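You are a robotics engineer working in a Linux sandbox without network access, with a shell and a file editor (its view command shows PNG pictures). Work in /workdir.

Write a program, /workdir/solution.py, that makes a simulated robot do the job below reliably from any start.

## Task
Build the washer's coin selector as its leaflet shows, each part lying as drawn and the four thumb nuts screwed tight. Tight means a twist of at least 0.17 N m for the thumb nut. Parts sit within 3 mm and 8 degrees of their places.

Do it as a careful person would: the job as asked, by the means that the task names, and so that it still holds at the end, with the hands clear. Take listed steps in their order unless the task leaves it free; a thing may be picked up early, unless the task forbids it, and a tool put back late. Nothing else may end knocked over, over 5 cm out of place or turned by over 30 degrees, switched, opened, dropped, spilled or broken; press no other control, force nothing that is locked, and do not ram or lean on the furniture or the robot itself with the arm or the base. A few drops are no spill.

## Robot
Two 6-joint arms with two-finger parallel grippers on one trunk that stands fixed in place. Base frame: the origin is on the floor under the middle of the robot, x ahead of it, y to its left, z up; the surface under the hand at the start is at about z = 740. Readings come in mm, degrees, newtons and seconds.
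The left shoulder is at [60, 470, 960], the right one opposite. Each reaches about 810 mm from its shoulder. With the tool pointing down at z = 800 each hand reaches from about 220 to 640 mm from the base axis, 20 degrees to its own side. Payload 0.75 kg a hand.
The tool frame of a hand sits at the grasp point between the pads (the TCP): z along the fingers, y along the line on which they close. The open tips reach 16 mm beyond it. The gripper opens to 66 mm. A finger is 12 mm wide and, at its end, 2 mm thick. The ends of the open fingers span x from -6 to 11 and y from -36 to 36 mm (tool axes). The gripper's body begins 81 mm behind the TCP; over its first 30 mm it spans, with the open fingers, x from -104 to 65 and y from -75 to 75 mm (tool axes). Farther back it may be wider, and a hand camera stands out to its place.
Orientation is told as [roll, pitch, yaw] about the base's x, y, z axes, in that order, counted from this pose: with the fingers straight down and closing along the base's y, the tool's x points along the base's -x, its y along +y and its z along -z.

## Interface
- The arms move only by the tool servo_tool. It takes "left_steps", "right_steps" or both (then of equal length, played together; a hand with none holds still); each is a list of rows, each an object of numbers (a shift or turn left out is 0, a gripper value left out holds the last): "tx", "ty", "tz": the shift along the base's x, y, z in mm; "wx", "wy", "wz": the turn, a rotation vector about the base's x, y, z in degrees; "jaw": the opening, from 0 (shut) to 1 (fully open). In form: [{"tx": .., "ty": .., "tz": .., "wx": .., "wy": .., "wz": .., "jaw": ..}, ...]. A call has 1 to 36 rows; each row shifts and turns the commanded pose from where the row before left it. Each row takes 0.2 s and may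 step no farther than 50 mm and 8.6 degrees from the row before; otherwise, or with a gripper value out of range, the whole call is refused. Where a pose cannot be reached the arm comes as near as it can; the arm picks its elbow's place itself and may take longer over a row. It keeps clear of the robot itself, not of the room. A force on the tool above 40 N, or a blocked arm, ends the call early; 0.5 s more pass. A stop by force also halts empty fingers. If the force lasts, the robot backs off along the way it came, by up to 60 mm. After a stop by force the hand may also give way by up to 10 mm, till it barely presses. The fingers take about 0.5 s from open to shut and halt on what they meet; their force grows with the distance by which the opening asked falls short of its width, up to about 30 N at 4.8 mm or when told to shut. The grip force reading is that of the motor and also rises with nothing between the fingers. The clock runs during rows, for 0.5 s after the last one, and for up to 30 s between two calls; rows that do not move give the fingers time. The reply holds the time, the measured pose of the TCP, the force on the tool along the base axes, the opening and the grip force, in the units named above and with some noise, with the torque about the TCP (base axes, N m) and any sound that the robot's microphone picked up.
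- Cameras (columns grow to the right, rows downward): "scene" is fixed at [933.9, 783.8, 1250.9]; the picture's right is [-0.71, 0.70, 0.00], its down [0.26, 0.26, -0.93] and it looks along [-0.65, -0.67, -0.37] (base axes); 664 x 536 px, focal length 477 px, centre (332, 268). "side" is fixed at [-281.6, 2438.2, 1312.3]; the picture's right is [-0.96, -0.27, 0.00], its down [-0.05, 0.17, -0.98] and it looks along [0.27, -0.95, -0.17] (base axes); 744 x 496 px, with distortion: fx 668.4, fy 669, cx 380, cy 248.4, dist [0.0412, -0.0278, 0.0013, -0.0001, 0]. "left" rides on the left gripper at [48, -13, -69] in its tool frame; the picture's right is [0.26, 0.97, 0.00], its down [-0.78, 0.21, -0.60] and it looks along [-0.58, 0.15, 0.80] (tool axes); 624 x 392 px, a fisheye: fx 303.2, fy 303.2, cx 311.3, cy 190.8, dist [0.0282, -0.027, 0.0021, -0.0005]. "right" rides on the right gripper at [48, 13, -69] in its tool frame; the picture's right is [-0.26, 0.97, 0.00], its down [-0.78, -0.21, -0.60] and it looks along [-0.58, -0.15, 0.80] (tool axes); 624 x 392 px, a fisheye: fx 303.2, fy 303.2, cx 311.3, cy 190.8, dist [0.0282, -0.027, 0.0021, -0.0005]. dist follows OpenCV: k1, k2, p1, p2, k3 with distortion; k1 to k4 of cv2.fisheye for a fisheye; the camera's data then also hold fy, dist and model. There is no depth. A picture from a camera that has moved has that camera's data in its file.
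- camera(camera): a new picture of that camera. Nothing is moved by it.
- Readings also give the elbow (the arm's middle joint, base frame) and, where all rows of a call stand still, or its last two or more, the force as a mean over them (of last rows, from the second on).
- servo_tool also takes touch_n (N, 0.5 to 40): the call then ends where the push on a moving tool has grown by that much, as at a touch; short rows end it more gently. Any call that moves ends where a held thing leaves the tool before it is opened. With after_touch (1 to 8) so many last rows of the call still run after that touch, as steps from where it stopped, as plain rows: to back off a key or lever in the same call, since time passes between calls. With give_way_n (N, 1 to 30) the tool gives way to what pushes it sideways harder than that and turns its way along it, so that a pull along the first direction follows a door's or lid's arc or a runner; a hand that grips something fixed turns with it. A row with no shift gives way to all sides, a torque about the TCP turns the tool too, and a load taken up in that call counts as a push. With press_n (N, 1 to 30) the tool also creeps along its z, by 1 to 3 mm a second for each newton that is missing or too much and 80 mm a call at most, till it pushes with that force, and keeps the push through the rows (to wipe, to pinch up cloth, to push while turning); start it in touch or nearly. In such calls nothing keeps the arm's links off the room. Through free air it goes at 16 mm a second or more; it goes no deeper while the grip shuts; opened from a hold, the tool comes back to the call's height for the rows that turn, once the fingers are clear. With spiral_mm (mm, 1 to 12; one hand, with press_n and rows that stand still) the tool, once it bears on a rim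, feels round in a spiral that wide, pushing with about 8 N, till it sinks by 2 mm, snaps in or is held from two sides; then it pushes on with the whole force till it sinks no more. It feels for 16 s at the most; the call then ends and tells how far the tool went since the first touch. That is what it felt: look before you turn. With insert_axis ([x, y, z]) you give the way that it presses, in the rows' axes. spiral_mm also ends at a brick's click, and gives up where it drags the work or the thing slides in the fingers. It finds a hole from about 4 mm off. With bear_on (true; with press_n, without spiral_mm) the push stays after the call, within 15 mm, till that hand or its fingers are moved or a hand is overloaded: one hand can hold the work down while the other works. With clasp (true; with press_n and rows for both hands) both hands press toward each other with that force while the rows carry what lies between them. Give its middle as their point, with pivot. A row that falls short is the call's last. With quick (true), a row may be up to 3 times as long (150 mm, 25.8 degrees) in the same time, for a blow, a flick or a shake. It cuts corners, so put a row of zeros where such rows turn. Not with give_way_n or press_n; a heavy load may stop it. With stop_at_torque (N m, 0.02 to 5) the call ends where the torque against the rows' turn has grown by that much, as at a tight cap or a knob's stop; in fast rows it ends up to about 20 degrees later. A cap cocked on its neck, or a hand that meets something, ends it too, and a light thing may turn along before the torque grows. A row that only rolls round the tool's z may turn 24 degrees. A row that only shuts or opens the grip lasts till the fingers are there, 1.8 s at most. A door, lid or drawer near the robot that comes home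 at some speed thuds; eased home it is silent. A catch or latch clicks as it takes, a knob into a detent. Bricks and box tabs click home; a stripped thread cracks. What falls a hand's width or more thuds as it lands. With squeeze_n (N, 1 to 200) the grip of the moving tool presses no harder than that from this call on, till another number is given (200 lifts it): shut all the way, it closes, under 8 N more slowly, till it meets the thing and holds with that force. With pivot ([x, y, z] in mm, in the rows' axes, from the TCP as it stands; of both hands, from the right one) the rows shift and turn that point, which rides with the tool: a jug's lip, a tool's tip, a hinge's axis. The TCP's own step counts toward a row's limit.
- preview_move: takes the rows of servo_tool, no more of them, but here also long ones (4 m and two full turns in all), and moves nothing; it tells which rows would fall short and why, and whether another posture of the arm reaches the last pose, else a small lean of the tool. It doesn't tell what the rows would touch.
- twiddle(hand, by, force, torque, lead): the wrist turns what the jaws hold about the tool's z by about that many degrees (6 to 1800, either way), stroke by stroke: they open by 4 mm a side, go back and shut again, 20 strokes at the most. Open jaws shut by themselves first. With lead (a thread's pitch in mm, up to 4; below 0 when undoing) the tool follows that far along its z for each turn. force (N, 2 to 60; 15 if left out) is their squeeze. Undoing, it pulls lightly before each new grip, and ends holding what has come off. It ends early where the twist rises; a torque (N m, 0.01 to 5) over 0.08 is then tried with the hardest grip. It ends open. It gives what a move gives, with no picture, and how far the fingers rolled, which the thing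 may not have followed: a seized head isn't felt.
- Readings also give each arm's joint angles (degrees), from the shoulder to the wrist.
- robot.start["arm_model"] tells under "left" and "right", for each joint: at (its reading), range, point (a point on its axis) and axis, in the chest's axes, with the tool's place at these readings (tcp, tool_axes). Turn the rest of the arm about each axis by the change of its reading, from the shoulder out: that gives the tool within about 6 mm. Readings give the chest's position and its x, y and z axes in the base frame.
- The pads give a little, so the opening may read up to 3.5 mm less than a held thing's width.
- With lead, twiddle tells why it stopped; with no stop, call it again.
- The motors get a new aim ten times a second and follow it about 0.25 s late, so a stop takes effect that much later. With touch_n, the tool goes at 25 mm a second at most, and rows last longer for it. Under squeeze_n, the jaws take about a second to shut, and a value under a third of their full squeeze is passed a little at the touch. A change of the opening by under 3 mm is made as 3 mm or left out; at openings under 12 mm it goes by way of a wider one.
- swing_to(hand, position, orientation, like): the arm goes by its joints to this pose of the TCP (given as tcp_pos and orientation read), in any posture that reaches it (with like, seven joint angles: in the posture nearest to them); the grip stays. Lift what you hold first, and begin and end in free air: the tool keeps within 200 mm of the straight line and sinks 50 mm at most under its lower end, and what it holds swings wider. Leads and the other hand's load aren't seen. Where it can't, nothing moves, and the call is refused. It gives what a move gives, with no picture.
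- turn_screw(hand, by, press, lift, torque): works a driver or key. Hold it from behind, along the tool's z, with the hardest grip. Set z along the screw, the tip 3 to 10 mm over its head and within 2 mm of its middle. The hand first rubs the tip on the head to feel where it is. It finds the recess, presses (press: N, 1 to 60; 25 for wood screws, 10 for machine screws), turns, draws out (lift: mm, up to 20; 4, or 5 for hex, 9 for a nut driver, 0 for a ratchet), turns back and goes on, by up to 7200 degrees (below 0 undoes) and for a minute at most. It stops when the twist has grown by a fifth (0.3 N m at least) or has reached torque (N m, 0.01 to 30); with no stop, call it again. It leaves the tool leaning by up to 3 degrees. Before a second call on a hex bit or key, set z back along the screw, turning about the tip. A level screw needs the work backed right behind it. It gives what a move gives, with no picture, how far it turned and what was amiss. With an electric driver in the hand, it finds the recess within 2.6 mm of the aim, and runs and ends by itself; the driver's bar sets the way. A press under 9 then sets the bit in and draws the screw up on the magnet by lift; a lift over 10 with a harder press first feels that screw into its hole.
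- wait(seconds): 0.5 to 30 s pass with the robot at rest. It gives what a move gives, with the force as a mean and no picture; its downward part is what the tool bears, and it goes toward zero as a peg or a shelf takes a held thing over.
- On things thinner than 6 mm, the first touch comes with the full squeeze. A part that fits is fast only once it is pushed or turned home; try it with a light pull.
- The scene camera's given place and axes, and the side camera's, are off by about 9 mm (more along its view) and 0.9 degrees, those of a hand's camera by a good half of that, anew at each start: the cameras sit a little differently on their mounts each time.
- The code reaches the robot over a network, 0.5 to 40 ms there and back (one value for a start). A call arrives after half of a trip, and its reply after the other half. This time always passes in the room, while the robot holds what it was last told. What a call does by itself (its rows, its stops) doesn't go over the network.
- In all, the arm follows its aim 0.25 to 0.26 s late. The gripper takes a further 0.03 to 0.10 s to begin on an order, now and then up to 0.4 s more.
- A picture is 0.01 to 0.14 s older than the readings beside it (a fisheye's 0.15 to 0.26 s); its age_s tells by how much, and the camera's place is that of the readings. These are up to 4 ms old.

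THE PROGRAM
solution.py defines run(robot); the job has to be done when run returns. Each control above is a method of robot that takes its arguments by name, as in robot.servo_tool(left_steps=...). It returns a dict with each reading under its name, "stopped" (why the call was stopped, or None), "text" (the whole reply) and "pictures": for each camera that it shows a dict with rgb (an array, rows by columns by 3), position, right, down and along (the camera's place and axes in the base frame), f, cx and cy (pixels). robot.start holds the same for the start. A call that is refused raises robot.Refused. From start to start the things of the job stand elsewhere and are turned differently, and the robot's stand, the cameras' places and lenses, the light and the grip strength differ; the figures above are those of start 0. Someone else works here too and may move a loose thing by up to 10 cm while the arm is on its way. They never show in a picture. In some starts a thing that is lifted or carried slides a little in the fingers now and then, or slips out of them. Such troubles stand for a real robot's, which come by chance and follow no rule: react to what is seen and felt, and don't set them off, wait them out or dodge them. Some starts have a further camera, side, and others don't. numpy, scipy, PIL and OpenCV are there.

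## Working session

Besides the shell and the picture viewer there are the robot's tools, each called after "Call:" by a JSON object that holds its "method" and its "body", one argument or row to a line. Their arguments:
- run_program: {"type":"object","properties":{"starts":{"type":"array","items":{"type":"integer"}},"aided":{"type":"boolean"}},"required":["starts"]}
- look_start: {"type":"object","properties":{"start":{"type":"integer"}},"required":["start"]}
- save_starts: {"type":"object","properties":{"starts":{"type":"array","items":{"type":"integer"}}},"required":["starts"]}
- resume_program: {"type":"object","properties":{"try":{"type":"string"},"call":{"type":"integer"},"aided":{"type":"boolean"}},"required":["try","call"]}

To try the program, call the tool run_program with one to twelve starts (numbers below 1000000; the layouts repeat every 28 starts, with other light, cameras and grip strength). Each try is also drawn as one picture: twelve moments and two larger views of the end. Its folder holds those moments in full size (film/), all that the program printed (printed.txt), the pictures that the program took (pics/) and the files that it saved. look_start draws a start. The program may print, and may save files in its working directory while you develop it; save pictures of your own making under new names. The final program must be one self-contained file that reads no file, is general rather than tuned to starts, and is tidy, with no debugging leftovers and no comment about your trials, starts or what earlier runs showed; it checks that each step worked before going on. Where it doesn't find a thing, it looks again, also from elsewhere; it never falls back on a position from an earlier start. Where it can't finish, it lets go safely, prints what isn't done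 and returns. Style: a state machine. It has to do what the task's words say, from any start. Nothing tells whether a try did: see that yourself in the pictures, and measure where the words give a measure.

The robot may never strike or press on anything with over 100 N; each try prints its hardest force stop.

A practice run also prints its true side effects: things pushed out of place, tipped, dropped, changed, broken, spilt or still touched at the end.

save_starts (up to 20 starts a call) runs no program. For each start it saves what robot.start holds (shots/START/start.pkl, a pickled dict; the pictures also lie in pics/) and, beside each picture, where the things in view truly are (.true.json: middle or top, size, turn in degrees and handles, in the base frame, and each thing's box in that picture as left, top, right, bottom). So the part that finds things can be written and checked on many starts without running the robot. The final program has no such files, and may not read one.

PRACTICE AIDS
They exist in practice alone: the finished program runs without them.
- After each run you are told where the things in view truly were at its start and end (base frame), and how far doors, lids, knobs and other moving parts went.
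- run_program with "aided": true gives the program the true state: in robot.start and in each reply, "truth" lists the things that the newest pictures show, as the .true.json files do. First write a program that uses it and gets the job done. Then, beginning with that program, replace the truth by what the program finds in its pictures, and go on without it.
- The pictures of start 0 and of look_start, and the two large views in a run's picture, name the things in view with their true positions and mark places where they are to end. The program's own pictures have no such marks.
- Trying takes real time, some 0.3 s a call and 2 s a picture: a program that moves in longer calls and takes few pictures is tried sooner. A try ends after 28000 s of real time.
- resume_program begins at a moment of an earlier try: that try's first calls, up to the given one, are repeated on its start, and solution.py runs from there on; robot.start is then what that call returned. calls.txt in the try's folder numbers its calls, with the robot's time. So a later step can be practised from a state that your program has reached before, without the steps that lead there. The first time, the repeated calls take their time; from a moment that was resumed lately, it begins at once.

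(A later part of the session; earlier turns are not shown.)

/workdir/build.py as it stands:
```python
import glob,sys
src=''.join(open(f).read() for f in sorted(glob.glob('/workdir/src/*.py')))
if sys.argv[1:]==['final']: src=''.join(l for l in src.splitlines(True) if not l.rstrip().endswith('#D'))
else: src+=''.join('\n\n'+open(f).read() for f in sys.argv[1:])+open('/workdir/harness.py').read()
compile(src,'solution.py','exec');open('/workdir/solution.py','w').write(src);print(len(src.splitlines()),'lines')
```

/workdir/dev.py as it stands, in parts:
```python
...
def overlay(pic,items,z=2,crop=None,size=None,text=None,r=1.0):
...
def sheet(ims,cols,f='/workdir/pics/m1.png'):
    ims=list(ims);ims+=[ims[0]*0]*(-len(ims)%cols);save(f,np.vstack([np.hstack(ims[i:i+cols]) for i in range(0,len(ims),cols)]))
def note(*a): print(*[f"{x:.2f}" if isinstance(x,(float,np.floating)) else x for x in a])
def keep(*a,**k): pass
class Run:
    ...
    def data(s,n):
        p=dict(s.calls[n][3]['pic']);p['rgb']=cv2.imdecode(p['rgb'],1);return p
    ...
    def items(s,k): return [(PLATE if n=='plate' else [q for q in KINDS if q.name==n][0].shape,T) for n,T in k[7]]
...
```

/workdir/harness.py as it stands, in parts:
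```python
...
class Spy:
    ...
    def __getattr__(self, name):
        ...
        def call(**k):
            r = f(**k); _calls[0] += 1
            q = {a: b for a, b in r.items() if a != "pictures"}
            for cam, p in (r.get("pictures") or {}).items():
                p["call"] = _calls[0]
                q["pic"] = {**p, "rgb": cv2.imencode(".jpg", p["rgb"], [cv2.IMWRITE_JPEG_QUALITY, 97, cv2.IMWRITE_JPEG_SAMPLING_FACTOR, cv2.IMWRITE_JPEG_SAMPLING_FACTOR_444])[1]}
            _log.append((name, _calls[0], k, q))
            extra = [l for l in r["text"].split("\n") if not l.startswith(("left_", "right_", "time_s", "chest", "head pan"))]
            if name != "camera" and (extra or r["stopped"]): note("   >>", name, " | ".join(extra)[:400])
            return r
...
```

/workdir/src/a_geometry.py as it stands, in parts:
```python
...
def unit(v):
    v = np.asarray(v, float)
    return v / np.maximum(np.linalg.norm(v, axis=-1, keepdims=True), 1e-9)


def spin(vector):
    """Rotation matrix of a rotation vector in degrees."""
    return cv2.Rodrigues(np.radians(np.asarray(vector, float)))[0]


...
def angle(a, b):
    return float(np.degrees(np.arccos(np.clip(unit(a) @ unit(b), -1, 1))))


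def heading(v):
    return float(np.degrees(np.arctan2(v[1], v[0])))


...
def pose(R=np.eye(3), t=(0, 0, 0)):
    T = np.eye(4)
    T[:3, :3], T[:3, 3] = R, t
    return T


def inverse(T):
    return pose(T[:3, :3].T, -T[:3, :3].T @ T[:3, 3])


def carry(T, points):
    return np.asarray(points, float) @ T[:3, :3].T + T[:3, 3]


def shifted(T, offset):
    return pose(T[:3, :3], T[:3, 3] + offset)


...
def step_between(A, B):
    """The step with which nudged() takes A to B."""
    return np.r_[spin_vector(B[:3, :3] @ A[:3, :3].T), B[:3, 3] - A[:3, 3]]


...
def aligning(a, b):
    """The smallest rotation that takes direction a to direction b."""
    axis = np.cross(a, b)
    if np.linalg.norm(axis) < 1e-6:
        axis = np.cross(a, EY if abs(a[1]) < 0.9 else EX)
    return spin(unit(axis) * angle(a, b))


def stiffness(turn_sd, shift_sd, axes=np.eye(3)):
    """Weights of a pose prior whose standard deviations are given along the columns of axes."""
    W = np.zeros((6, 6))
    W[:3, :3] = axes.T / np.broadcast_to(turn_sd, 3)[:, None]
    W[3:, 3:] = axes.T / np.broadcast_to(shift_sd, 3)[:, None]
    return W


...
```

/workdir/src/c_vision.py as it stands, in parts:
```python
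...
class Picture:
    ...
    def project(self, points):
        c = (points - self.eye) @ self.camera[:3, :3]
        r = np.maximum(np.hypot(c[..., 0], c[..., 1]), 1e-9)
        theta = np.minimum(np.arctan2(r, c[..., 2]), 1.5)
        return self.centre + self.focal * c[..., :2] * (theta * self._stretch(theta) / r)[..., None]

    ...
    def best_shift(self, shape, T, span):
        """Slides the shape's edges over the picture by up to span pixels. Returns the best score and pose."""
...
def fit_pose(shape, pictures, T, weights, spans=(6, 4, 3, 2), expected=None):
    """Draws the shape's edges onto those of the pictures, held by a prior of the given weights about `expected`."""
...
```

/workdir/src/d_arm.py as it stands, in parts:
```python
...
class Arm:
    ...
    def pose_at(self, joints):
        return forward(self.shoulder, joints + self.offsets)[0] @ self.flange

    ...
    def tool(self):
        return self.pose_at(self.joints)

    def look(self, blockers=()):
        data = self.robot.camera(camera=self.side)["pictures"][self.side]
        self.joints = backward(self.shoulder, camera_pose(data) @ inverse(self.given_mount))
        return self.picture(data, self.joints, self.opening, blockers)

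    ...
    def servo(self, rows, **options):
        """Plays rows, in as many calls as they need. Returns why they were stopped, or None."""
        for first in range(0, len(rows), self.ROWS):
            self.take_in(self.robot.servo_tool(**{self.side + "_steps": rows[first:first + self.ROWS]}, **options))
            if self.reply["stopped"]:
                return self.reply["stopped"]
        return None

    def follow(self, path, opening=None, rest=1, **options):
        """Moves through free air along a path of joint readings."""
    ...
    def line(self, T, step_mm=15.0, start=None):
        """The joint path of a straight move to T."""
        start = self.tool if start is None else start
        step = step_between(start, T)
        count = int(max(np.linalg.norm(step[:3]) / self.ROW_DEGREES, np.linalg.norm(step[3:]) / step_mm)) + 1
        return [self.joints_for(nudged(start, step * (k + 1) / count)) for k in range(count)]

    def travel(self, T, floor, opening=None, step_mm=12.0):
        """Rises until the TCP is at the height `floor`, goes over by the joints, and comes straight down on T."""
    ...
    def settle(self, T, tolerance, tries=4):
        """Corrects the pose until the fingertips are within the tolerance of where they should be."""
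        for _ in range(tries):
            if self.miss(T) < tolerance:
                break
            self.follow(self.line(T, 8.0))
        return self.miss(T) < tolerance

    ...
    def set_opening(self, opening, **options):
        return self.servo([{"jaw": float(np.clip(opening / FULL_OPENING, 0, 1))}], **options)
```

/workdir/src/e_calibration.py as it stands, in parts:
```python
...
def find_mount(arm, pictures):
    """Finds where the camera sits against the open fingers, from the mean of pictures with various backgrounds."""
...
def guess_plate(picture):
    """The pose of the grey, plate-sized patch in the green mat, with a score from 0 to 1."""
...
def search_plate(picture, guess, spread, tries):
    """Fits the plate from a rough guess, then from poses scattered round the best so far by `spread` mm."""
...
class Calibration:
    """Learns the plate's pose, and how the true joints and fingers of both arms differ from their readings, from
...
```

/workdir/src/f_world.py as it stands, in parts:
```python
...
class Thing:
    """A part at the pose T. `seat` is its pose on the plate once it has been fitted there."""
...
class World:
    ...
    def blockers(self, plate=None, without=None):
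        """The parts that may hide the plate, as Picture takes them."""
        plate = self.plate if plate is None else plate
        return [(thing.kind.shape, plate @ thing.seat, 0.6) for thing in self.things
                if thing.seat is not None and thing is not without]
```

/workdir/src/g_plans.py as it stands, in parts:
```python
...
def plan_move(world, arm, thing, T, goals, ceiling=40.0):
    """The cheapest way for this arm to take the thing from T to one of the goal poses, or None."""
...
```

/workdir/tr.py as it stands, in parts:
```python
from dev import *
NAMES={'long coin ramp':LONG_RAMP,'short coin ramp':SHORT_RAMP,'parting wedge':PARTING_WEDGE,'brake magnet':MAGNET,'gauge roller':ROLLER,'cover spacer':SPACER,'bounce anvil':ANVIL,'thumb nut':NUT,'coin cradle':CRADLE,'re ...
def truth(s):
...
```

```bash
cd /workdir; cat > exp1.py <<'EOF'
NAMES={'long coin ramp':LONG_RAMP,'short coin ramp':SHORT_RAMP,'parting wedge':PARTING_WEDGE,'brake magnet':MAGNET,'gauge roller':ROLLER,'cover spacer':SPACER,'bounce anvil':ANVIL,'thumb nut':NUT,'coin cradle':CRADLE,'return lever':LEVER,'counting switch':SWITCH,'selector cover':COVER}
SAFE=835.
def down(x,y,z,yaw=0,lean=0): return pose(spin(EZ*yaw)@spin(-EY*lean)@TOOL_DOWN,(x,y,z))
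def park(arm): arm.travel(down(300,430*arm.sign,940),900)
def sight(world,arm,picture=None,spread=0):
    picture=picture or arm.look(world.blockers())
    f=search_plate(picture,world.plate,spread,10) if spread else fit_pose(PLATE,[picture],picture.best_shift(PLATE,world.plate,6)[1],stiffness(1,3),expected=world.plate)
    note('sight',arm.side,f.score,f.count,step_between(world.plate,f.T));keep('plate',picture,[('plate',f.T)])
    if f.score>.45: world.calibration.add(picture,f)
    return f
def setup(robot):
    arms=[Arm(robot,s) for s in('left','right')];cal=Calibration(arms);world=World(cal)
    for t in robot.start.get('truth',[]):
        if t['name'] in NAMES: world.things.append(Thing(NAMES[t['name']],pose(spin(EZ*t['yaw']),t['centre'])))
    park(arms[1])
    for arm in arms:
        s=arm.sign;pics=[]
        for x,y in((280,480),(420,480),(420,280),(260,280),(260,60),(400,60)):
            arm.travel(down(x,y*s,910),900);pics.append(arm.look())
        find_mount(arm,pics);pics=[arm.picture(p.data,p.joints,p.opening) for p in pics]
        sc,T,p=max(((*guess_plate(p),p) for p in pics[-3:]),key=lambda a:a[0]);f=search_plate(p,T,8,12);note('plate',sc,f.score,f.T[:3,3]);cal.add(p,f)
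        out=unit(cal.plate[:3,3]-arm.shoulder);az=heading(out)
        for k,(yaw,lean,z) in enumerate(((0,10,850),(80,0,850),(-80,0,850),(0,30,830))):
            T=pose(spin(EZ*az)@spin(-EY*(lean+8))@spin(EZ*yaw)@TOOL_DOWN,[*(cal.plate[:2,3]-out[:2]*(75-2*lean)),z]);arm.travel(T,830);sight(world,arm,spread=4 if k<3 else 0)
        note('cal',cal.plate[:3,3],heading(cal.plate[:,0]),cal.state[6:]);park(arm)
    return world,arms
def locate(world,thing,pic,span,sd=3.):
    k=thing.kind;ray=unit(thing.T[:3,3]-pic.eye)
    c=sorted((pic.best_shift(k.shape,thing.T@pose(spin(EZ*a)),span) for a in((0,) if k.is_round else(0,-6,6))),key=lambda c:-c[0])[0][1]
    way=unit(c[:3,3]-pic.eye);c[:3,3]=pic.eye+way*(thing.T[2,3]-pic.eye[2])/way[2]
    f=fit_pose(k.shape,[pic],c,stiffness([.5,.5,8],[10,10,sd]));note('locate',k.name,f.score,f.count,step_between(thing.T,f.T));keep('locate',pic,[(k,f.T)]);return f
def centred(kind,hold,part):
    """part pose in the tool frame after the pads have squared it"""
    a=part[:3,:3]@hold.grip.across;m=carry(part,hold.grip.middle)
    if kind.is_round:
        z=part[:3,2];R=aligning(z,z*[1,0,1])
    else: R=aligning(a,EY*np.sign(a[1]))
    return pose(R@part[:3,:3],R@(part[:3,3]-m)+m*[1,0,1])
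def pick(world,arm,thing,goals):
    m=plan_move(world,arm,thing,thing.T,goals);k=thing.kind
    arm.travel(shifted(m.pick.tool,HOVER*EZ),SAFE,m.pick.opening+8 if m.pick.opening<58 else 66)
    rel=inverse(thing.T)@m.pick.tool
    f=locate(world,thing,arm.look(),30);thing.T=f.T if not k.is_round else pose(thing.T[:3,:3],f.T[:3,3])
    arm.follow(arm.line(shifted(thing.T@rel,16*EZ),8),m.pick.opening)
    f=locate(world,thing,arm.look(),6,1.);thing.T=f.T if not k.is_round else pose(thing.T[:3,:3],f.T[:3,3])
    T=thing.T@rel;arm.follow(arm.line(T,5));arm.settle(T,1.3,3)
    before=arm.tool;arm.set_opening(0);note('grip',arm.opening,m.hold.grip.width,arm.reply[arm.side+'_finger_force'],step_between(before,arm.tool))
    arm.held=centred(k,m.hold,inverse(before)@thing.T)
    arm.follow(arm.line(shifted(arm.tool,25*EZ),8));in_hand(world,arm,thing,arm.look())
    return m
def in_hand(world,arm,thing,pic):
    k=thing.kind;T=pic.tool@arm.held
    f=fit_pose(k.shape,[pic],T,stiffness([1.5,2.5,1.5],[1.2,.4,1.0],pic.tool[:3,:3]));new=inverse(pic.tool)@f.T
    note('in hand',k.name,f.score,f.count,step_between(arm.held,new),'pos',new[:3,3]);keep('hand',pic,[(k,f.T)])
    if f.score>.35: arm.held=new
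def target_for(kind,arm,goal,planned_tool):
    if kind.is_round:
        part=planned_tool@arm.held;R=aligning(part[:3,2],goal[:3,2]*np.sign(part[:3,2]@goal[:3,2]))
        return pose(R@part[:3,:3],goal[:3,3])@inverse(arm.held)
    return goal@inverse(arm.held)
def aim(world,arm,thing,m,seat):
    k=thing.kind;pic=arm.look(world.blockers());in_hand(world,arm,thing,pic)
    pic.blockers.append((k.shape,pic.tool@arm.held,1.));rel=inverse(world.plate)@m.place.part;f=sight(world,arm,pic)
    plate=world.plate
    if f.score>.45: plate=arm.pose_at(pic.joints)@inverse(pic.tool)@f.T
    return target_for(k,arm,plate@rel,m.place.tool)
def report(arm,thing,T,tag):
    e=step_between(T@arm.held,arm.tool@arm.held);note(tag,thing.kind.name,'part err',e,'F',arm.reply[arm.side+'_force'],'w',arm.opening);return e
def place(world,arm,thing,m,seat,mode):
    k=thing.kind;T=target_for(k,arm,m.place.part,m.place.tool)
    arm.travel(shifted(T,(k.catch+14)*EZ),SAFE+(15 if k.catch>20 else 0))
    T=aim(world,arm,thing,m,seat);H=shifted(T,(k.catch+4)*EZ);arm.follow(arm.line(H,5))
    T=aim(world,arm,thing,m,seat);H=shifted(T,(k.catch+2)*EZ);arm.follow(arm.line(H,5));arm.settle(H,1.0,4);report(arm,thing,T,'above')
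    if mode=='plain':
        arm.follow(arm.line(shifted(T,-1*EZ),3));e=report(arm,thing,T,'down')
    if mode=='spiral' or e[5]>2.5:
        arm.servo([{}]*3,press_n=5,spiral_mm=3,insert_axis=[0,0,-1]);e=report(arm,thing,T,'spiral')
    pic=arm.look();in_hand(world,arm,thing,pic);report(arm,thing,T,'seen')
    arm.set_opening(m.place.opening);report(arm,thing,T,'opened');arm.follow(arm.line(shifted(arm.tool,40*EZ),8))
    pic=arm.look(world.blockers());S=world.plate@seat;f=fit_pose(k.shape,[pic],S,stiffness(2,2));note('check',k.name,f.score,step_between(S,f.T));keep('check',pic,[(k,f.T)])
    thing.seat=seat
def fit_part(world,arms,kind,seat,mode):
    plans=[(plan_move(world,a,t,t.T,[world.plate@seat]),t) for a in arms for t in world.things if t.kind is kind and t.seat is None]
    plans=[p for p in plans if p[0]]
    if not plans: note('no plan',kind.name);return
    m,thing=min(plans,key=lambda p:p[0].cost);arm=m.arm;note('=====',kind.name,arm.side,m.cost,'lean',angle(m.place.tool[:3,2],-EZ))
    other=arms[1-arms.index(arm)]
    if abs(other.tool[1,3])<380: park(other)
    m=pick(world,arm,thing,[world.plate@seat]);place(world,arm,thing,m,seat,mode)
def run(robot):
    world,arms=setup(robot)
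    for i,k in enumerate(KINDS[:9]): fit_part(world,arms,k,k.seats[0],'plain')
    for a in arms: park(a)
EOF
python3 build.py exp1.py
```

```text
1211 lines
```

Call:
{"method": "run_program", "body": {
  "starts": [25],
  "aided": true
}}

```text
start 25: the program ran to its end; ended at 426 s after 251 calls; force stops 1, the hardest at 46 N; side effects: none; picture: runs/011_start25/film.png
truly, at the start (base frame, mm): long coin ramp middle [364.0, 49.0, 758.0], turned 149.0 degrees; short coin ramp middle [317.0, -324.0, 758.0], turned -152.0 degrees; parting wedge middle [518.0, -268.0, 758.0], turned 160.0 degrees; brake magnet middle [428.0, -128.0, 758.0], turned 8.0 degrees; gauge roller middle [399.0, -378.0, 758.0], turned 65.0 degrees; bounce anvil middle [578.0, -322.0, 758.0], turned -43.0 degrees; coin cradle middle [445.0, 138.0, 758.0], turned -50.0 degrees; return lever middle [387.0, -302.0, 758.0], turned 69.0 degrees; counting switch middle [346.0, -44.0, 758.0], turned 4.0 degrees; selector cover middle [540.0, 275.0, 776.0], turned -90.0 degrees; cover spacer middle [300.0, -43.0, 759.0], turned 11.0 degrees; cover spacer middle [599.0, 12.0, 759.0], turned 78.0 degrees; cover spacer middle [300.0, 273.0, 759.0], turned 95.0 degrees; cover spacer middle [424.0, 411.0, 759.0], turned 134.0 degrees; thumb nut middle [324.0, 217.0, 757.0], turned -82.0 degrees; thumb nut middle [611.0, 96.0, 757.0], turned -34.0 degrees
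truly, at the end (base frame, mm): long coin ramp middle [514.0, 33.0, 768.0], turned 76.0 degrees; short coin ramp middle [323.0, -265.0, 758.0], turned -142.0 degrees; parting wedge middle [439.0, -1.0, 768.0], turned -90.0 degrees; brake magnet middle [428.0, -128.0, 758.0], turned 7.0 degrees; gauge roller middle [517.0, -34.0, 768.0], turned 61.0 degrees; bounce anvil middle [499.0, -83.0, 768.0], turned -89.0 degrees; coin cradle middle [473.0, 23.0, 768.0], turned -90.0 degrees; return lever middle [491.0, 88.0, 772.0], turned -127.0 degrees; counting switch middle [442.0, -47.0, 768.0], turned -90.0 degrees; selector cover middle [540.0, 275.0, 776.0], turned -90.0 degrees; cover spacer middle [300.0, -43.0, 759.0], turned 11.0 degrees; cover spacer middle [599.0, 12.0, 759.0], turned 78.0 degrees; cover spacer middle [300.0, 273.0, 759.0], turned 95.0 degrees; cover spacer middle [424.0, 411.0, 759.0], turned 134.0 degrees; thumb nut middle [324.0, 217.0, 757.0], turned -81.0 degrees; thumb nut middle [611.0, 96.0, 757.0], turned -34.0 degrees
calls 251 real 569 cpu 9
```

```bash
cd /workdir; grep -v "follow" runs/011_start25/notes.txt | cut -c1-230 | head -120
```

```text
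[1]    >> servo_tool right joints allow a turn about the tool's z of: [160.0, -180.0]
[2]    >> servo_tool left joints allow a turn about the tool's z of: [170.0, -170.0]
[4]    >> servo_tool left joints allow a turn about the tool's z of: [170.0, -170.0]
[6]    >> servo_tool left joints allow a turn about the tool's z of: [200.0, -140.0]
[8]    >> servo_tool left joints allow a turn about the tool's z of: [220.0, -130.0]
[10]    >> servo_tool left joints allow a turn about the tool's z of: [230.0, -110.0]
[12]    >> servo_tool left joints allow a turn about the tool's z of: [220.0, -120.0]
[13] mount left [-0.01 -0.02  0.16  1.19 -0.6   2.48] 0.98
[13] plate 0.66 0.61 [476.82   4.35 756.78]
[14]    >> servo_tool left joints allow a turn about the tool's z of: [170.0, -170.0]
[15] sight left 0.66 812 [ 0.58 -0.28  0.01  2.13  1.95  0.38]
[16]    >> servo_tool left joints allow a turn about the tool's z of: [250.0, -90.0]
[17] sight left 0.63 633 [ 0.22  0.15  0.13 -0.02  1.58 -0.35]
[18]    >> servo_tool left joints allow a turn about the tool's z of: [90.0, -250.0]
[19] sight left 0.56 708 [-0.06 -0.26 -0.02  0.13  0.27  0.32]
[20]    >> servo_tool left joints allow a turn about the tool's z of: [170.0, -180.0]
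[21] sight left 0.66 641 [0.02 0.26 0.37 0.66 0.02 0.45]
[21] cal [498.83   7.22 761.37] -89.10 [-0.13  0.24 -0.39  2.85 -1.89 -2.75 -0.02 -0.09 -0.06  1.04 -0.13  0.07  0.    0.    0.    0.    0.    0.    0.    0.    0.    0.    0.    0.  ]
[22]    >> servo_tool left joints allow a turn about the tool's z of: [180.0, -160.0]
[23]    >> servo_tool right joints allow a turn about the tool's z of: [170.0, -170.0]
[25]    >> servo_tool right joints allow a turn about the tool's z of: [170.0, -170.0]
[27]    >> servo_tool right joints allow a turn about the tool's z of: [140.0, -200.0]
[29]    >> servo_tool right joints allow a turn about the tool's z of: [130.0, -220.0]
[31]    >> servo_tool right joints allow a turn about the tool's z of: [110.0, -230.0]
[33]    >> servo_tool right joints allow a turn about the tool's z of: [120.0, -220.0]
[34] mount right [ 0.27  0.06  0.23 -4.24  0.56  5.63] 0.98
[34] plate 0.73 0.59 [491.59   1.53 764.13]
[35]    >> servo_tool right joints allow a turn about the tool's z of: [170.0, -170.0]
[36] sight right 0.57 834 [-0.53 -0.16 -0.08  0.26  1.24 -0.02]
[37]    >> servo_tool right joints allow a turn about the tool's z of: [250.0, -90.0]
[38] sight right 0.59 765 [-0.06 -0.07 -0.09  0.11 -0.5   0.11]
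[39]    >> servo_tool right joints allow a turn about the tool's z of: [90.0, -250.0]
[40] sight right 0.62 755 [ 0.24  0.22  0.08 -0.95  0.18 -0.29]
[41]    >> servo_tool right joints allow a turn about the tool's z of: [170.0, -180.0]
[42] sight right 0.63 705 [-0.01  0.21  0.06 -0.92  0.26  0.39]
[42] cal [483.47  -7.16 761.68] -90.98 [-2.03  0.27 -0.46  2.87 -1.85 -2.76 -0.01 -0.09 -0.06  1.04 -0.11 -0.09 -1.38 -0.71  1.15  2.03  1.22 -2.28 -0.09 -0.29 -0.05  0.23  0.03 -0.18]
[43]    >> servo_tool right joints allow a turn about the tool's z of: [160.0, -180.0]
[43] ===== roller right 0.93 lean 10.00
[44]    >> servo_tool right joints allow a turn about the tool's z of: [140.0, -200.0]
[45] locate roller 0.80 56 [-0.4  -0.14  1.07 -9.19 -2.67  2.78]
[46]    >> servo_tool right joints allow a turn about the tool's z of: [140.0, -210.0]
[47] locate roller 0.90 56 [-0.41 -0.24  0.94 -0.69 -0.74 -0.87]
[48]    >> servo_tool right joints allow a turn about the tool's z of: [140.0, -200.0]
[49]    >> servo_tool right joints allow a turn about the tool's z of: [140.0, -200.0]
[49] grip 16.80 18 31.50 [ 0.27 -0.14 -0.05  0.14  0.51 -0.3 ]
[50]    >> servo_tool right joints allow a turn about the tool's z of: [140.0, -200.0]
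[51] in hand roller 0.89 44 [ 0.48 -1.    0.09 -0.3   0.1  -0.72] pos [ 3.86  0.1  12.88]
[52]    >> servo_tool right joints allow a turn about the tool's z of: [20.0, -320.0]
[53] in hand roller 0.73 44 [-0.28 -1.18 -0.06 -0.22 -0.16  0.72] pos [ 3.64 -0.06 13.6 ]
[53] sight right 0.72 455 [-0.41  0.33  0.    1.3   1.38  1.02]
[54]    >> servo_tool right joints allow a turn about the tool's z of: [20.0, -320.0]
[55] in hand roller 0.78 44 [-0.34  0.19 -0.07 -0.12  0.03  0.31] pos [ 3.51 -0.03 13.91]
[55] sight right 0.70 472 [-0.33  0.27  0.01  0.05  0.12  0.5 ]
[56]    >> servo_tool right joints allow a turn about the tool's z of: [20.0, -320.0]
[56] above roller part err [-0.04 -0.22 -0.1   0.24  0.72 12.46] F [21.5, 20.1, -4.6] w 16.80
[57]    >> servo_tool right joints allow a turn about the tool's z of: [20.0, -320.0]
[57] down roller part err [ 0.87 -0.41  0.36  1.05  3.61  4.28] F [0.0, 0.7, 5.0] w 16.80
[58]    >> servo_tool right joints allow a turn about the tool's z of: [30.0, -310.0] | the right tool went since the first touch: [1.4, -0.6, -0.9]
[58] spiral roller part err [ 2.    0.23  4.37  1.8   2.99 -0.82] F [-18.6, -4.3, 6.0] w 16.80
[59] in hand roller 0.80 44 [ 0.16 -3.41  0.22  0.19  0.11 -1.11] pos [ 3.7   0.09 12.8 ]
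[59] seen roller part err [ 2.04  0.09  4.34  2.43  1.91 -0.79] F [-18.6, -4.3, 6.0] w 16.80
[60]    >> servo_tool right joints allow a turn about the tool's z of: [30.0, -310.0]
[60] opened roller part err [ 1.56  0.36  4.67  6.3  -5.11 -4.04] F [-3.8, 5.7, 6.9] w 27.30
[61]    >> servo_tool right joints allow a turn about the tool's z of: [30.0, -310.0]
[62] check roller 0.68 [1.07 1.55 0.38 1.54 0.3  0.84]
[62] ===== short ramp right 0.22 lean 5.01
[63]    >> servo_tool right joints allow a turn about the tool's z of: [170.0, -180.0]
[64] locate short ramp 0.27 106 [-0.04  0.01  0.75 -8.35  8.13 -2.28]
[65]    >> servo_tool right joints allow a turn about the tool's z of: [170.0, -180.0]
[66] locate short ramp 0.23 137 [-0.07 -0.01 -4.32 -1.05  1.01  0.32]
[67]    >> servo_tool right joints allow a turn about the tool's z of: [160.0, -180.0]
[68]    >> servo_tool right joints allow a turn about the tool's z of: [160.0, -180.0]
[68] grip 0.00 12 25.10 [ 0.03 -0.09 -0.3   0.41  0.28 -0.01]
[69]    >> servo_tool right joints allow a turn about the tool's z of: [160.0, -180.0]
[70] in hand short ramp 0.22 66 [0.84 2.75 0.59 0.44 0.12 0.27] pos [ 3.95  0.12 12.99]
[71]    >> servo_tool right joints allow a turn about the tool's z of: [50.0, -290.0]
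[72] in hand short ramp 0.22 66 [-1.11 -1.15 -0.81 -0.44  0.25 -0.36] pos [ 3.07  0.25 12.36]
[72] sight right 0.58 298 [-0.5  -0.11 -0.03  0.07 -1.21 -2.54]
[73]    >> servo_tool right joints allow a turn about the tool's z of: [50.0, -290.0]
[74] in hand short ramp 0.26 66 [1.46 2.95 0.13 0.51 0.23 0.18] pos [ 4.01  0.23 12.9 ]
[74] sight right 0.66 296 [-0.39 -0.62  0.14  0.86 -0.56  0.27]
[75]    >> servo_tool right joints allow a turn about the tool's z of: [50.0, -290.0]
[76]    >> servo_tool right joints allow a turn about the tool's z of: [50.0, -290.0]
[77]    >> servo_tool right joints allow a turn about the tool's z of: [50.0, -290.0]
[78]    >> servo_tool right joints allow a turn about the tool's z of: [50.0, -290.0]
[78] above short ramp part err [ 0.26  0.22 -0.23 -0.5   0.61 12.15] F [-16.2, -15.4, 0.9] w 0.00
[79]    >> servo_tool right joints allow a turn about the tool's z of: [50.0, -290.0]
[79] down short ramp part err [-0.26 -0.14  0.19 -0.08 -1.97 -3.46] F [-13.9, -14.2, 2.9] w 0.00
[80] in hand short ramp 0.27 66 [-0.13 -1.    1.11 -0.56 -0.3   0.8 ] pos [ 2.95 -0.3  13.52]
[80] seen short ramp part err [-0.21 -0.18  0.17  0.48 -2.45 -3.13] F [-13.9, -14.2, 2.9] w 0.00
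[81]    >> servo_tool right joints allow a turn about the tool's z of: [50.0, -290.0]
[81] opened short ramp part err [-0.38 -0.07  0.22  0.5  -1.9  -3.46] F [-14.9, -15.0, 2.6] w 19.90
[82]    >> servo_tool right joints allow a turn about the tool's z of: [50.0, -290.0]
[83] check short ramp 0.23 [ 0.17  0.52 -1.31  0.45 -0.88 -3.76]
[83] ===== long ramp left 4.06 lean 25.00
[84]    >> servo_tool right joints allow a turn about the tool's z of: [160.0, -180.0]
[85]    >> servo_tool left joints allow a turn about the tool's z of: [50.0, -290.0]
[86]    >> servo_tool left joints allow a turn about the tool's z of: [40.0, -300.0]
[87] locate long ramp 0.82 154 [-1.8   0.93 -0.46  1.18 -3.18  0.1 ]
[88]    >> servo_tool left joints allow a turn about the tool's z of: [40.0, -310.0]
[89] locate long ramp 0.83 154 [-1.58  0.9   0.01 -0.37 -0.29 -0.81]
[90]    >> servo_tool left joints allow a turn about the tool's z of: [40.0, -310.0]
[91]    >> servo_tool left joints allow a turn about the tool's z of: [40.0, -310.0]
[91] grip 11.20 12 32.10 [-0.04 -0.2   0.02  0.42  0.43 -0.09]
[92]    >> servo_tool left joints allow a turn about the tool's z of: [30.0, -310.0]
[93] in hand long ramp 0.63 117 [ 1.26 -0.02  0.04  1.38  0.2   0.69] pos [ 4.15  0.2  15.62]
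[94]    >> servo_tool left joints allow a turn about the tool's z of: [150.0, -190.0]
[95]    >> servo_tool left joints allow a turn about the tool's z of: [270.0, -70.0]
[96] in hand long ramp 0.67 115 [-0.1  -0.31  0.24  0.63 -0.05 -0.41] pos [ 4.78  0.15 15.21]
[96] sight left 0.67 311 [-0.33  0.49  0.1   0.42 -0.94 -0.35]
[97]    >> servo_tool left joints allow a turn about the tool's z of: [280.0, -70.0]
[98] in hand long ramp 0.68 115 [ 0.04 -0.8   0.13  0.15 -0.03 -0.15] pos [ 4.93  0.11 15.06]
[98] sight left 0.69 301 [-0.42  0.31  0.03  1.11 -1.82  0.36]
[99]    >> servo_tool left joints allow a turn about the tool's z of: [270.0, -70.0]
[100]    >> servo_tool left joints allow a turn about the tool's z of: [270.0, -70.0]
[101]    >> servo_tool left joints allow a turn about the tool's z of: [270.0, -70.0]
[102]    >> servo_tool left joints allow a turn about the tool's z of: [270.0, -70.0]
[103]    >> servo_tool left joints allow a turn about the tool's z of: [270.0, -70.0]
[103] above long ramp part err [-0.11 -0.29  0.04  1.33  0.85 11.71] F [-1.4, 1.1, 1.6] w 11.20
[104]    >> servo_tool left joints allow a turn about the tool's z of: [270.0, -70.0]
```

```bash
cd /workdir; sed -i 's/if not l.startswith(("left_", "right_", "time_s", "chest", "head pan"))\]/if not l.startswith(("left_", "right_", "time_s", "chest", "head pan")) and "joints allow" not in l]/' harness.py; grep -v "follow" runs/011_start25/notes.txt | grep -v "allow a turn about the tool's z of: [^|]*$" | sed "s/[a-z]* joints allow a turn about the tool's z of: [^|]*//" | awk -F'[][]' '$2>=103' | grep -v "sight\|in hand" | cut -c1-330 | head -120
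```

```text
[103] above long ramp part err [-0.11 -0.29  0.04  1.33  0.85 11.71] F [-1.4, 1.1, 1.6] w 11.20
[104] down long ramp part err [-0.23 -0.35  0.04  0.85 -0.25  4.82] F [1.6, -0.9, 2.9] w 11.20
[105]    >> servo_tool left hand out of reach, approached as far as the arm can: row 3 (row 3: joint 2 at its end (1 is at the shoulder); short by 0.0 mm and 0.0 degrees) | | the left tool went since the first touch: [0.7, 0.2, -0.8]
[105] spiral long ramp part err [-1.51  0.21  0.37  1.72 -0.64 -1.32] F [7.5, -6.3, 7.3] w 11.20
[106] seen long ramp part err [-1.56  0.27  0.36  0.59  0.51 -2.07] F [7.5, -6.3, 7.3] w 11.20
[107] opened long ramp part err [-1.44  0.09  0.42  2.06 -0.63 -0.81] F [-13.9, 9.6, 1.8] w 20.20
[109] check long ramp 0.65 [ 0.05 -0.06 -0.15  0.29  0.57 -1.01]
[109] ===== anvil right 1.50 lean 0.02
[112] locate anvil 0.64 57 [-0.33  0.19 -0.28 -2.18 -6.12  0.75]
[114] locate anvil 0.61 75 [ 1.31  0.79 -1.28 -1.21 -1.27 -2.38]
[119] grip 12.70 14 32.00 [-0.08  0.08 -0.3  -0.1  -0.1  -0.3 ]
[131] above anvil part err [-0.1  -0.05  0.06 -1.47  2.24  6.71] F [7.4, 10.3, -4.3] w 12.70
[132] down anvil part err [ 0.42  0.02  0.21 -2.01  2.1   3.13] F [-14.1, -8.2, 11.7] w 12.70
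[133]    >> servo_tool | the right tool went since the first touch: [-0.2, -0.1, -3.5] | stopped in row 3 (right hand): it sank and bears again, or is held from two sides; the commanded pose is now the measured one
[133] spiral anvil part err [ 0.22  0.43 -0.17 -2.41  1.96 -0.34] F [5.5, 4.6, 1.7] w 12.90
[134] seen anvil part err [ 0.14  0.41 -0.16 -2.51  1.08  0.05] F [5.5, 4.6, 1.7] w 12.90
[135] opened anvil part err [ 0.22  0.43 -0.17 -2.4   1.95 -0.36] F [0.3, -0.5, 0.5] w 21.80
[137] check anvil 0.76 [-2.5  15.59  0.89 -2.04  0.08 -6.13]
[137] ===== magnet right 5.03 lean 24.98
[140] locate magnet 0.68 37 [ 0.3   0.38  8.41 -1.04 -4.87 -4.25]
[142] locate magnet 0.64 34 [ -0.68   0.8  -13.31  -0.64  -1.27  -6.82]
[147]    >> servo_tool | stops so far: 1, the hardest at 46 N | stopped in row 1 (right hand): the force on the tool passed its limit at 46 N (the readings are from after the stop); the commanded pose is now the measured one
[147] grip 32.20 16 0.10 [-0.14  0.53  0.46 -2.72 -0.11  0.57]
[148]    >> servo_tool | stops so far: 1, the hardest at 46 N
[150]    >> servo_tool | stops so far: 1, the hardest at 46 N
[151]    >> servo_tool | stops so far: 1, the hardest at 46 N
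[153]    >> servo_tool | stops so far: 1, the hardest at 46 N
[155]    >> servo_tool | stops so far: 1, the hardest at 46 N
[156]    >> servo_tool | stops so far: 1, the hardest at 46 N
[156] above magnet part err [ 0.16 -0.2  -0.44  0.13  0.55  7.02] F [16.1, 19.0, -5.3] w 33.00
[157]    >> servo_tool | stops so far: 1, the hardest at 46 N
[157] down magnet part err [-0.06  0.05  0.03 -1.95 -0.6  -1.95] F [1.3, 2.2, 4.5] w 33.00
[158] seen magnet part err [-0.15 -0.1  -0.04 -1.71 -1.5  -1.84] F [1.3, 2.2, 4.5] w 33.00
[159]    >> servo_tool | stops so far: 1, the hardest at 46 N
[159] opened magnet part err [-0.17  0.13 -0.01 -2.29 -0.74 -3.26] F [-3.7, -4.1, 3.1] w 24.10
[160]    >> servo_tool | stops so far: 1, the hardest at 46 N
[161] check magnet 0.73 [ 1.41 -0.39  0.53  1.18 -1.39  3.25]
[161] ===== wedge right 1.73 lean 4.97
[162]    >> servo_tool | stops so far: 1, the hardest at 46 N
[163] locate wedge 0.87 66 [-0.17 -0.05 -1.25 -3.33 -5.5   1.41]
[164]    >> servo_tool | stops so far: 1, the hardest at 46 N
[165] locate wedge 0.89 66 [ 0.19  0.27  0.19 -0.22  0.08 -0.71]
[166]    >> servo_tool | stops so far: 1, the hardest at 46 N
[167]    >> servo_tool | stops so far: 1, the hardest at 46 N
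[168]    >> servo_tool | stops so far: 1, the hardest at 46 N
[168] grip 22.70 24 32.50 [-0.09  0.04 -0.01 -0.22 -0.9  -0.7 ]
[169]    >> servo_tool | stops so far: 1, the hardest at 46 N
[171]    >> servo_tool | stops so far: 1, the hardest at 46 N
[172]    >> servo_tool | stops so far: 1, the hardest at 46 N
[174]    >> servo_tool | stops so far: 1, the hardest at 46 N
[176]    >> servo_tool | stops so far: 1, the hardest at 46 N
[177]    >> servo_tool | stops so far: 1, the hardest at 46 N
[178]    >> servo_tool | stops so far: 1, the hardest at 46 N
[179]    >> servo_tool | stops so far: 1, the hardest at 46 N
[180]    >> servo_tool | stops so far: 1, the hardest at 46 N
[180] above wedge part err [-0.02  0.13  0.29 -0.69  0.14  3.31] F [-15.0, -18.5, 1.3] w 22.70
[181]    >> servo_tool | stops so far: 1, the hardest at 46 N
[181] down wedge part err [-0.23  0.24 -0.01 -1.21 -0.11 -0.38] F [-12.3, -14.7, 3.8] w 22.70
[182] seen wedge part err [-0.18  0.21 -0.   -0.76 -0.91 -0.44] F [-12.3, -14.7, 3.8] w 22.70
[183]    >> servo_tool | stops so far: 1, the hardest at 46 N
[183] opened wedge part err [-0.44  0.05  0.08 -0.38 -1.1  -1.42] F [-3.7, -4.7, 2.9] w 32.80
[184]    >> servo_tool | stops so far: 1, the hardest at 46 N
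[185] check wedge 0.70 [ 3.53 -0.26 -0.05  0.61 -0.11  1.52]
[185] ===== switch right 0.30 lean 0.01
[186]    >> servo_tool | stops so far: 1, the hardest at 46 N
[187]    >> servo_tool | stops so far: 1, the hardest at 46 N
[188] locate switch 0.66 103 [-0.09  0.07 -1.2   0.11 -1.75 -0.36]
[189]    >> servo_tool | stops so far: 1, the hardest at 46 N
[190] locate switch 0.78 124 [ 0.07  0.18  0.7   0.2  -0.37  0.91]
[191]    >> servo_tool | stops so far: 1, the hardest at 46 N
[192]    >> servo_tool | stops so far: 1, the hardest at 46 N
[192] grip 15.10 16 32.00 [ 0.1  -0.1  -0.    0.21  0.08 -0.11]
[193]    >> servo_tool | stops so far: 1, the hardest at 46 N
[195]    >> servo_tool | stops so far: 1, the hardest at 46 N
[197]    >> servo_tool | stops so far: 1, the hardest at 46 N
[199]    >> servo_tool | stops so far: 1, the hardest at 46 N
[199] above switch part err [ 0.2   0.09 -0.25 -0.16 -0.54 11.47] F [-12.8, -13.9, 0.6] w 15.10
[200]    >> servo_tool | stops so far: 1, the hardest at 46 N
[200] down switch part err [-0.19  0.21  0.04  0.95  0.65  0.57] F [-9.4, -12.0, 3.1] w 15.10
[201] seen switch part err [-0.26  0.17  0.02  0.55  0.3   0.51] F [-9.4, -12.0, 3.1] w 15.10
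[202]    >> servo_tool | stops so far: 1, the hardest at 46 N
[202] opened switch part err [-0.09  0.1   0.24  1.18  0.96  0.26] F [-9.4, -10.8, 2.6] w 24.10
[203]    >> servo_tool | stops so far: 1, the hardest at 46 N
[204] check switch 0.83 [ 0.56 -0.12  0.43  1.15 -0.01 -0.68]
[204] ===== lever right 7.85 lean 35.01
[205]    >> servo_tool | stops so far: 1, the hardest at 46 N
[206] locate lever 0.48 162 [ 0.52  0.09 -1.07 -3.05 -2.24  3.67]
[207]    >> servo_tool | stops so far: 1, the hardest at 46 N
[208] locate lever 0.46 160 [ 0.18 -0.11  0.45  1.43  2.5   1.92]
[209]    >> servo_tool | stops so far: 1, the hardest at 46 N
[210]    >> servo_tool | stops so far: 1, the hardest at 46 N
[211]    >> servo_tool | stops so far: 1, the hardest at 46 N
[211] grip 14.70 15 31.80 [ 0.02 -0.2   0.11  0.49 -0.14 -0.22]
[212]    >> servo_tool | stops so far: 1, the hardest at 46 N
[214]    >> servo_tool | stops so far: 1, the hardest at 46 N
[216]    >> servo_tool | stops so far: 1, the hardest at 46 N
[218]    >> servo_tool | stops so far: 1, the hardest at 46 N
[219]    >> servo_tool | stops so far: 1, the hardest at 46 N
[220]    >> servo_tool | stops so far: 1, the hardest at 46 N
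[221]    >> servo_tool | stops so far: 1, the hardest at 46 N
[222]    >> servo_tool | stops so far: 1, the hardest at 46 N
[222] above lever part err [ 0.07 -0.27  0.09 -0.31  0.46 15.48] F [18.4, 18.9, -2.9] w 13.70
[223]    >> servo_tool | stops so far: 1, the hardest at 46 N
[223] down lever part err [ 1.27 -0.32 -0.13  1.75  4.1  14.98] F [-11.1, -11.2, 17.1] w 13.70
[224]    >> servo_tool | the right tool went since the first touch: [-0.8, -1.5, -0.4] | stops so far: 1, the hardest at 46 N
[224] spiral lever part err [ 1.24 -0.96 -3.83  2.69  2.66 14.82] F [9.3, 9.3, 8.2] w 13.70
[225] seen lever part err [ 1.17 -0.99 -3.86  2.31  2.25 14.84] F [9.3, 9.3, 8.2] w 13.70
[226]    >> servo_tool right hand out of reach, approached as far as the arm can: row 1 (row 1: the arm can't take that pose from this posture; short by 0.0 mm and 3.0 degrees) | | stops so far: 1, the hardest at 46 N
[226] opened lever part err [ 1.25 -0.8  -3.81  2.04  2.58 15.35] F [-5.4, -5.2, 0.9] w 22.70
[227]    >> servo_tool | stops so far: 1, the hardest at 46 N
[228] check lever 0.21 [ 1.18  0.31  0.57 -0.62 -0.09  0.37]
[228] ===== cradle left 1.51 lean 10.00
[229]    >> servo_tool | stops so far: 1, the hardest at 46 N
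[230]    >> servo_tool | stops so far: 1, the hardest at 46 N
[231] locate cradle 0.83 111 [ 0.47 -0.55 -0.58  4.85 -4.33 -0.85]
[232]    >> servo_tool | stops so far: 1, the hardest at 46 N
[233] locate cradle 0.83 110 [ 0.29 -0.42 -0.14  0.63 -0.03 -0.1 ]
[234]    >> servo_tool | stops so far: 1, the hardest at 46 N
[235]    >> servo_tool | stops so far: 1, the hardest at 46 N
[236]    >> servo_tool | stops so far: 1, the hardest at 46 N
```

```bash
cd /workdir; grep "follow" runs/011_start25/notes.txt | awk -F'[][]' '($2>=44 && $2<=58) || ($2>=73 && $2<=80) || ($2>=97 && $2<=106)' | sed 's/  */ /g' | cut -c1-200
```

```text
[44] follow right 13 want [ 1.57 40.04 -19.66 7.14 -10.51 21.3 ] miss [-0.09 1.15 -0.7 0.58 0.9 -1.09] mm [-1.23 1.07 -4.21] 
[46] follow right 4 want [-0. 0.54 3.53 -0.16 -5.38 0.24] miss [ 0.09 -0.06 0.09 -0.29 0.02 0.39] mm [-0.61 -0.36 0.02] 
[48] follow right 5 want [-0.1 2.37 0.39 0.49 -2.79 -0.87] miss [ 0.13 0.02 -0.22 -0.45 0.14 0.74] mm [ 0.95 -0.1 0.46] 
[50] follow right 5 want [-0. -3.65 -0.34 -0.47 3.95 0.71] miss [-0.03 -0.93 0.07 0.3 0.02 -0.66] mm [1.98 1.02 5.48] 
[52] follow right 24 want [ 30.28 38.37 -73.85 -1.84 18.46 115.1 ] miss [ 0.01 -0.16 2.11 0.95 -1.34 -0.3 ] mm [-5.27 -0.62 -9.24] 
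[54] follow right 3 want [-0.17 1.32 -2.7 -0.09 0.54 0.11] miss [-0.1 0.13 -0.56 0.09 0.18 -0.04] mm [1.68 0.41 1.76] 
[56] follow right 3 want [-0.01 -0.34 1.25 0.27 -0.06 -0.18] miss [ 0.11 0.09 -0.07 -0.22 -0.18 0.24] mm [ 0.18 0.73 -0.55] 
[57] follow right 6 want [-0.11 1.08 0.47 0.3 -1.37 -0.45] miss [ 0.04 -0.33 -0.22 0.49 -0.27 -0.48] mm [1. 3.4 5.18] 
[73] follow right 3 want [ 0.21 2.1 -3.87 -1.28 1.84 0.8 ] miss [-0. -0.06 -0.15 -0.07 -0.07 0.35] mm [0.97 0.57 1.41] 
[75] follow right 2 want [ 0.22 -0.11 0.48 -0.21 -0.51 -0.31] miss [-0.07 0.13 -1.02 0.22 1.05 -0.06] mm [0.4 0.45 3.93] 
[76] follow right 2 want [ 0.07 -0.13 1.02 -0.22 -1.05 0.06] miss [ 0.13 0.2 -0.44 -0.29 -0.12 -0.06] mm [1.03 1.47 0.22] 
[77] follow right 2 want [-0.13 -0.2 0.44 0.29 0.12 0.06] miss [ 0.11 -0.19 0.82 0.01 -0.24 0.01] mm [-2.51 -0.84 -2.28] 
[78] follow right 2 want [-0.11 0.19 -0.82 -0.01 0.24 -0.01] miss [-0.04 0.04 0.11 0.35 -0.18 0.1 ] mm [-0.47 0.55 -0.88] 
[79] follow right 6 want [ 0.04 1.11 0.33 -0.32 -1.41 -0.22] miss [-0.04 -0.18 0.83 -0.27 -0.55 -0.2 ] mm [-0.1 -1.91 -2.44] 
[97] follow left 2 want [ 0.04 0.77 -0.77 -1.15 -0.37 -0.08] miss [-0.13 1.32 -2.99 0.51 0.99 -1.08] mm [ 3.05 -2.44 1.43] 
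[99] follow left 2 want [ 0.24 -0.69 2.09 -1.25 -1.1 1.17] miss [-0.24 -0.22 0.1 -0.02 0.08 -0.18] mm [-1.87 -2.03 1.87] 
[100] follow left 2 want [ 0.24 0.22 -0.1 0.02 -0.08 0.18] miss [ 0.13 0.94 -1.58 -0.1 0.41 0.38] mm [ 2.31 -0.46 -1.33] 
[101] follow left 2 want [-0.13 -0.94 1.58 0.1 -0.41 -0.38] miss [ 0.08 0.7 -1.24 0.19 0.64 -0.5 ] mm [ 1.18 0.55 -1.13] 
[102] follow left 2 want [-0.08 -0.7 1.24 -0.19 -0.64 0.5 ] miss [-0.14 -0.17 0.27 -0.21 0.1 -0.11] mm [-2.17 -1.2 0.62] 
[103] follow left 2 want [ 0.14 0.17 -0.27 0.21 -0.1 0.11] miss [ 0.11 -0.15 0.55 -0.01 -0.61 0.38] mm [ 1.26 0.87 -1.29] 
[104] follow left 6 want [-0.11 1.44 -0.46 -0.16 -0.64 0.26] miss [ 0.02 -0.88 0.7 -0.01 -0.22 0.09] mm [ 0.77 -0.2 5.8 ] 
```

```bash
cd /workdir; cat > vw.py <<'EOF'
"""vw.py run_dir mode calls...   mode: crop / full / raw"""
from dev import *
r=Run('runs/'+sys.argv[1]);mode=sys.argv[2];ims=[]
for n in sys.argv[3:]:
    n,_,tag=n.partition(':');ks=[k for k in r.keeps if k[3]==int(n) and(not tag or k[1]==tag)]
    if not ks:
        im=np.ascontiguousarray(r.data(int(n))['rgb'][::-1,::-1]);ims.append(im if mode!='crop' else cv2.resize(im,(400,400)));continue
    p=r.picture(ks[0]);items=[i for k in ks for i in r.items(k)];txt=f"{n} "+' '.join(k[1] for k in ks)
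    if mode=='crop':
        S,T=items[0];c=T[:3,3];ims.append(overlay(p,items,crop=(p.project(c),(min(S.reach,100)+12)*303/np.linalg.norm(c-p.eye)),size=400,text=txt))
    else: ims.append(overlay(p,items if mode=='full' else [],z=1,text=txt,r=.6))
sheet(ims,min(len(ims),4 if mode=='crop' else 2 if len(ims)<5 else 3))
EOF
python3 vw.py 011_start25 crop 140 142 206 208 217 225 137 134; grep "^\[2[12][0-9]\]" runs/011_start25/notes.txt | grep "in hand\|sight" | sed 's/  */ /g'
```

```text
[213] in hand lever 0.42 113 [-0.6 1.56 -0.16 0.56 0.23 -0.49] pos [-12.75 0.23 26. ]
[215] in hand lever 0.25 110 [-0.12 2.19 -0.86 0.7 0.18 0.63] pos [-12.05 0.42 26.63]
[215] sight right 0.63 261 [ 0.01 0.01 0.05 0.41 -0.08 0.43]
[217] in hand lever 0.20 104 [-2.54 1.04 0.08 -0.03 -0.07 0.87] pos [-12.78 0.16 26.87]
[217] sight right 0.65 239 [-0.05 0.04 0.02 0.11 -0.14 0.27]
[225] in hand lever 0.24 100 [-0.64 -0.57 -1.5 1.32 0.85 0.38] pos [-11.43 1.08 26.39]
```

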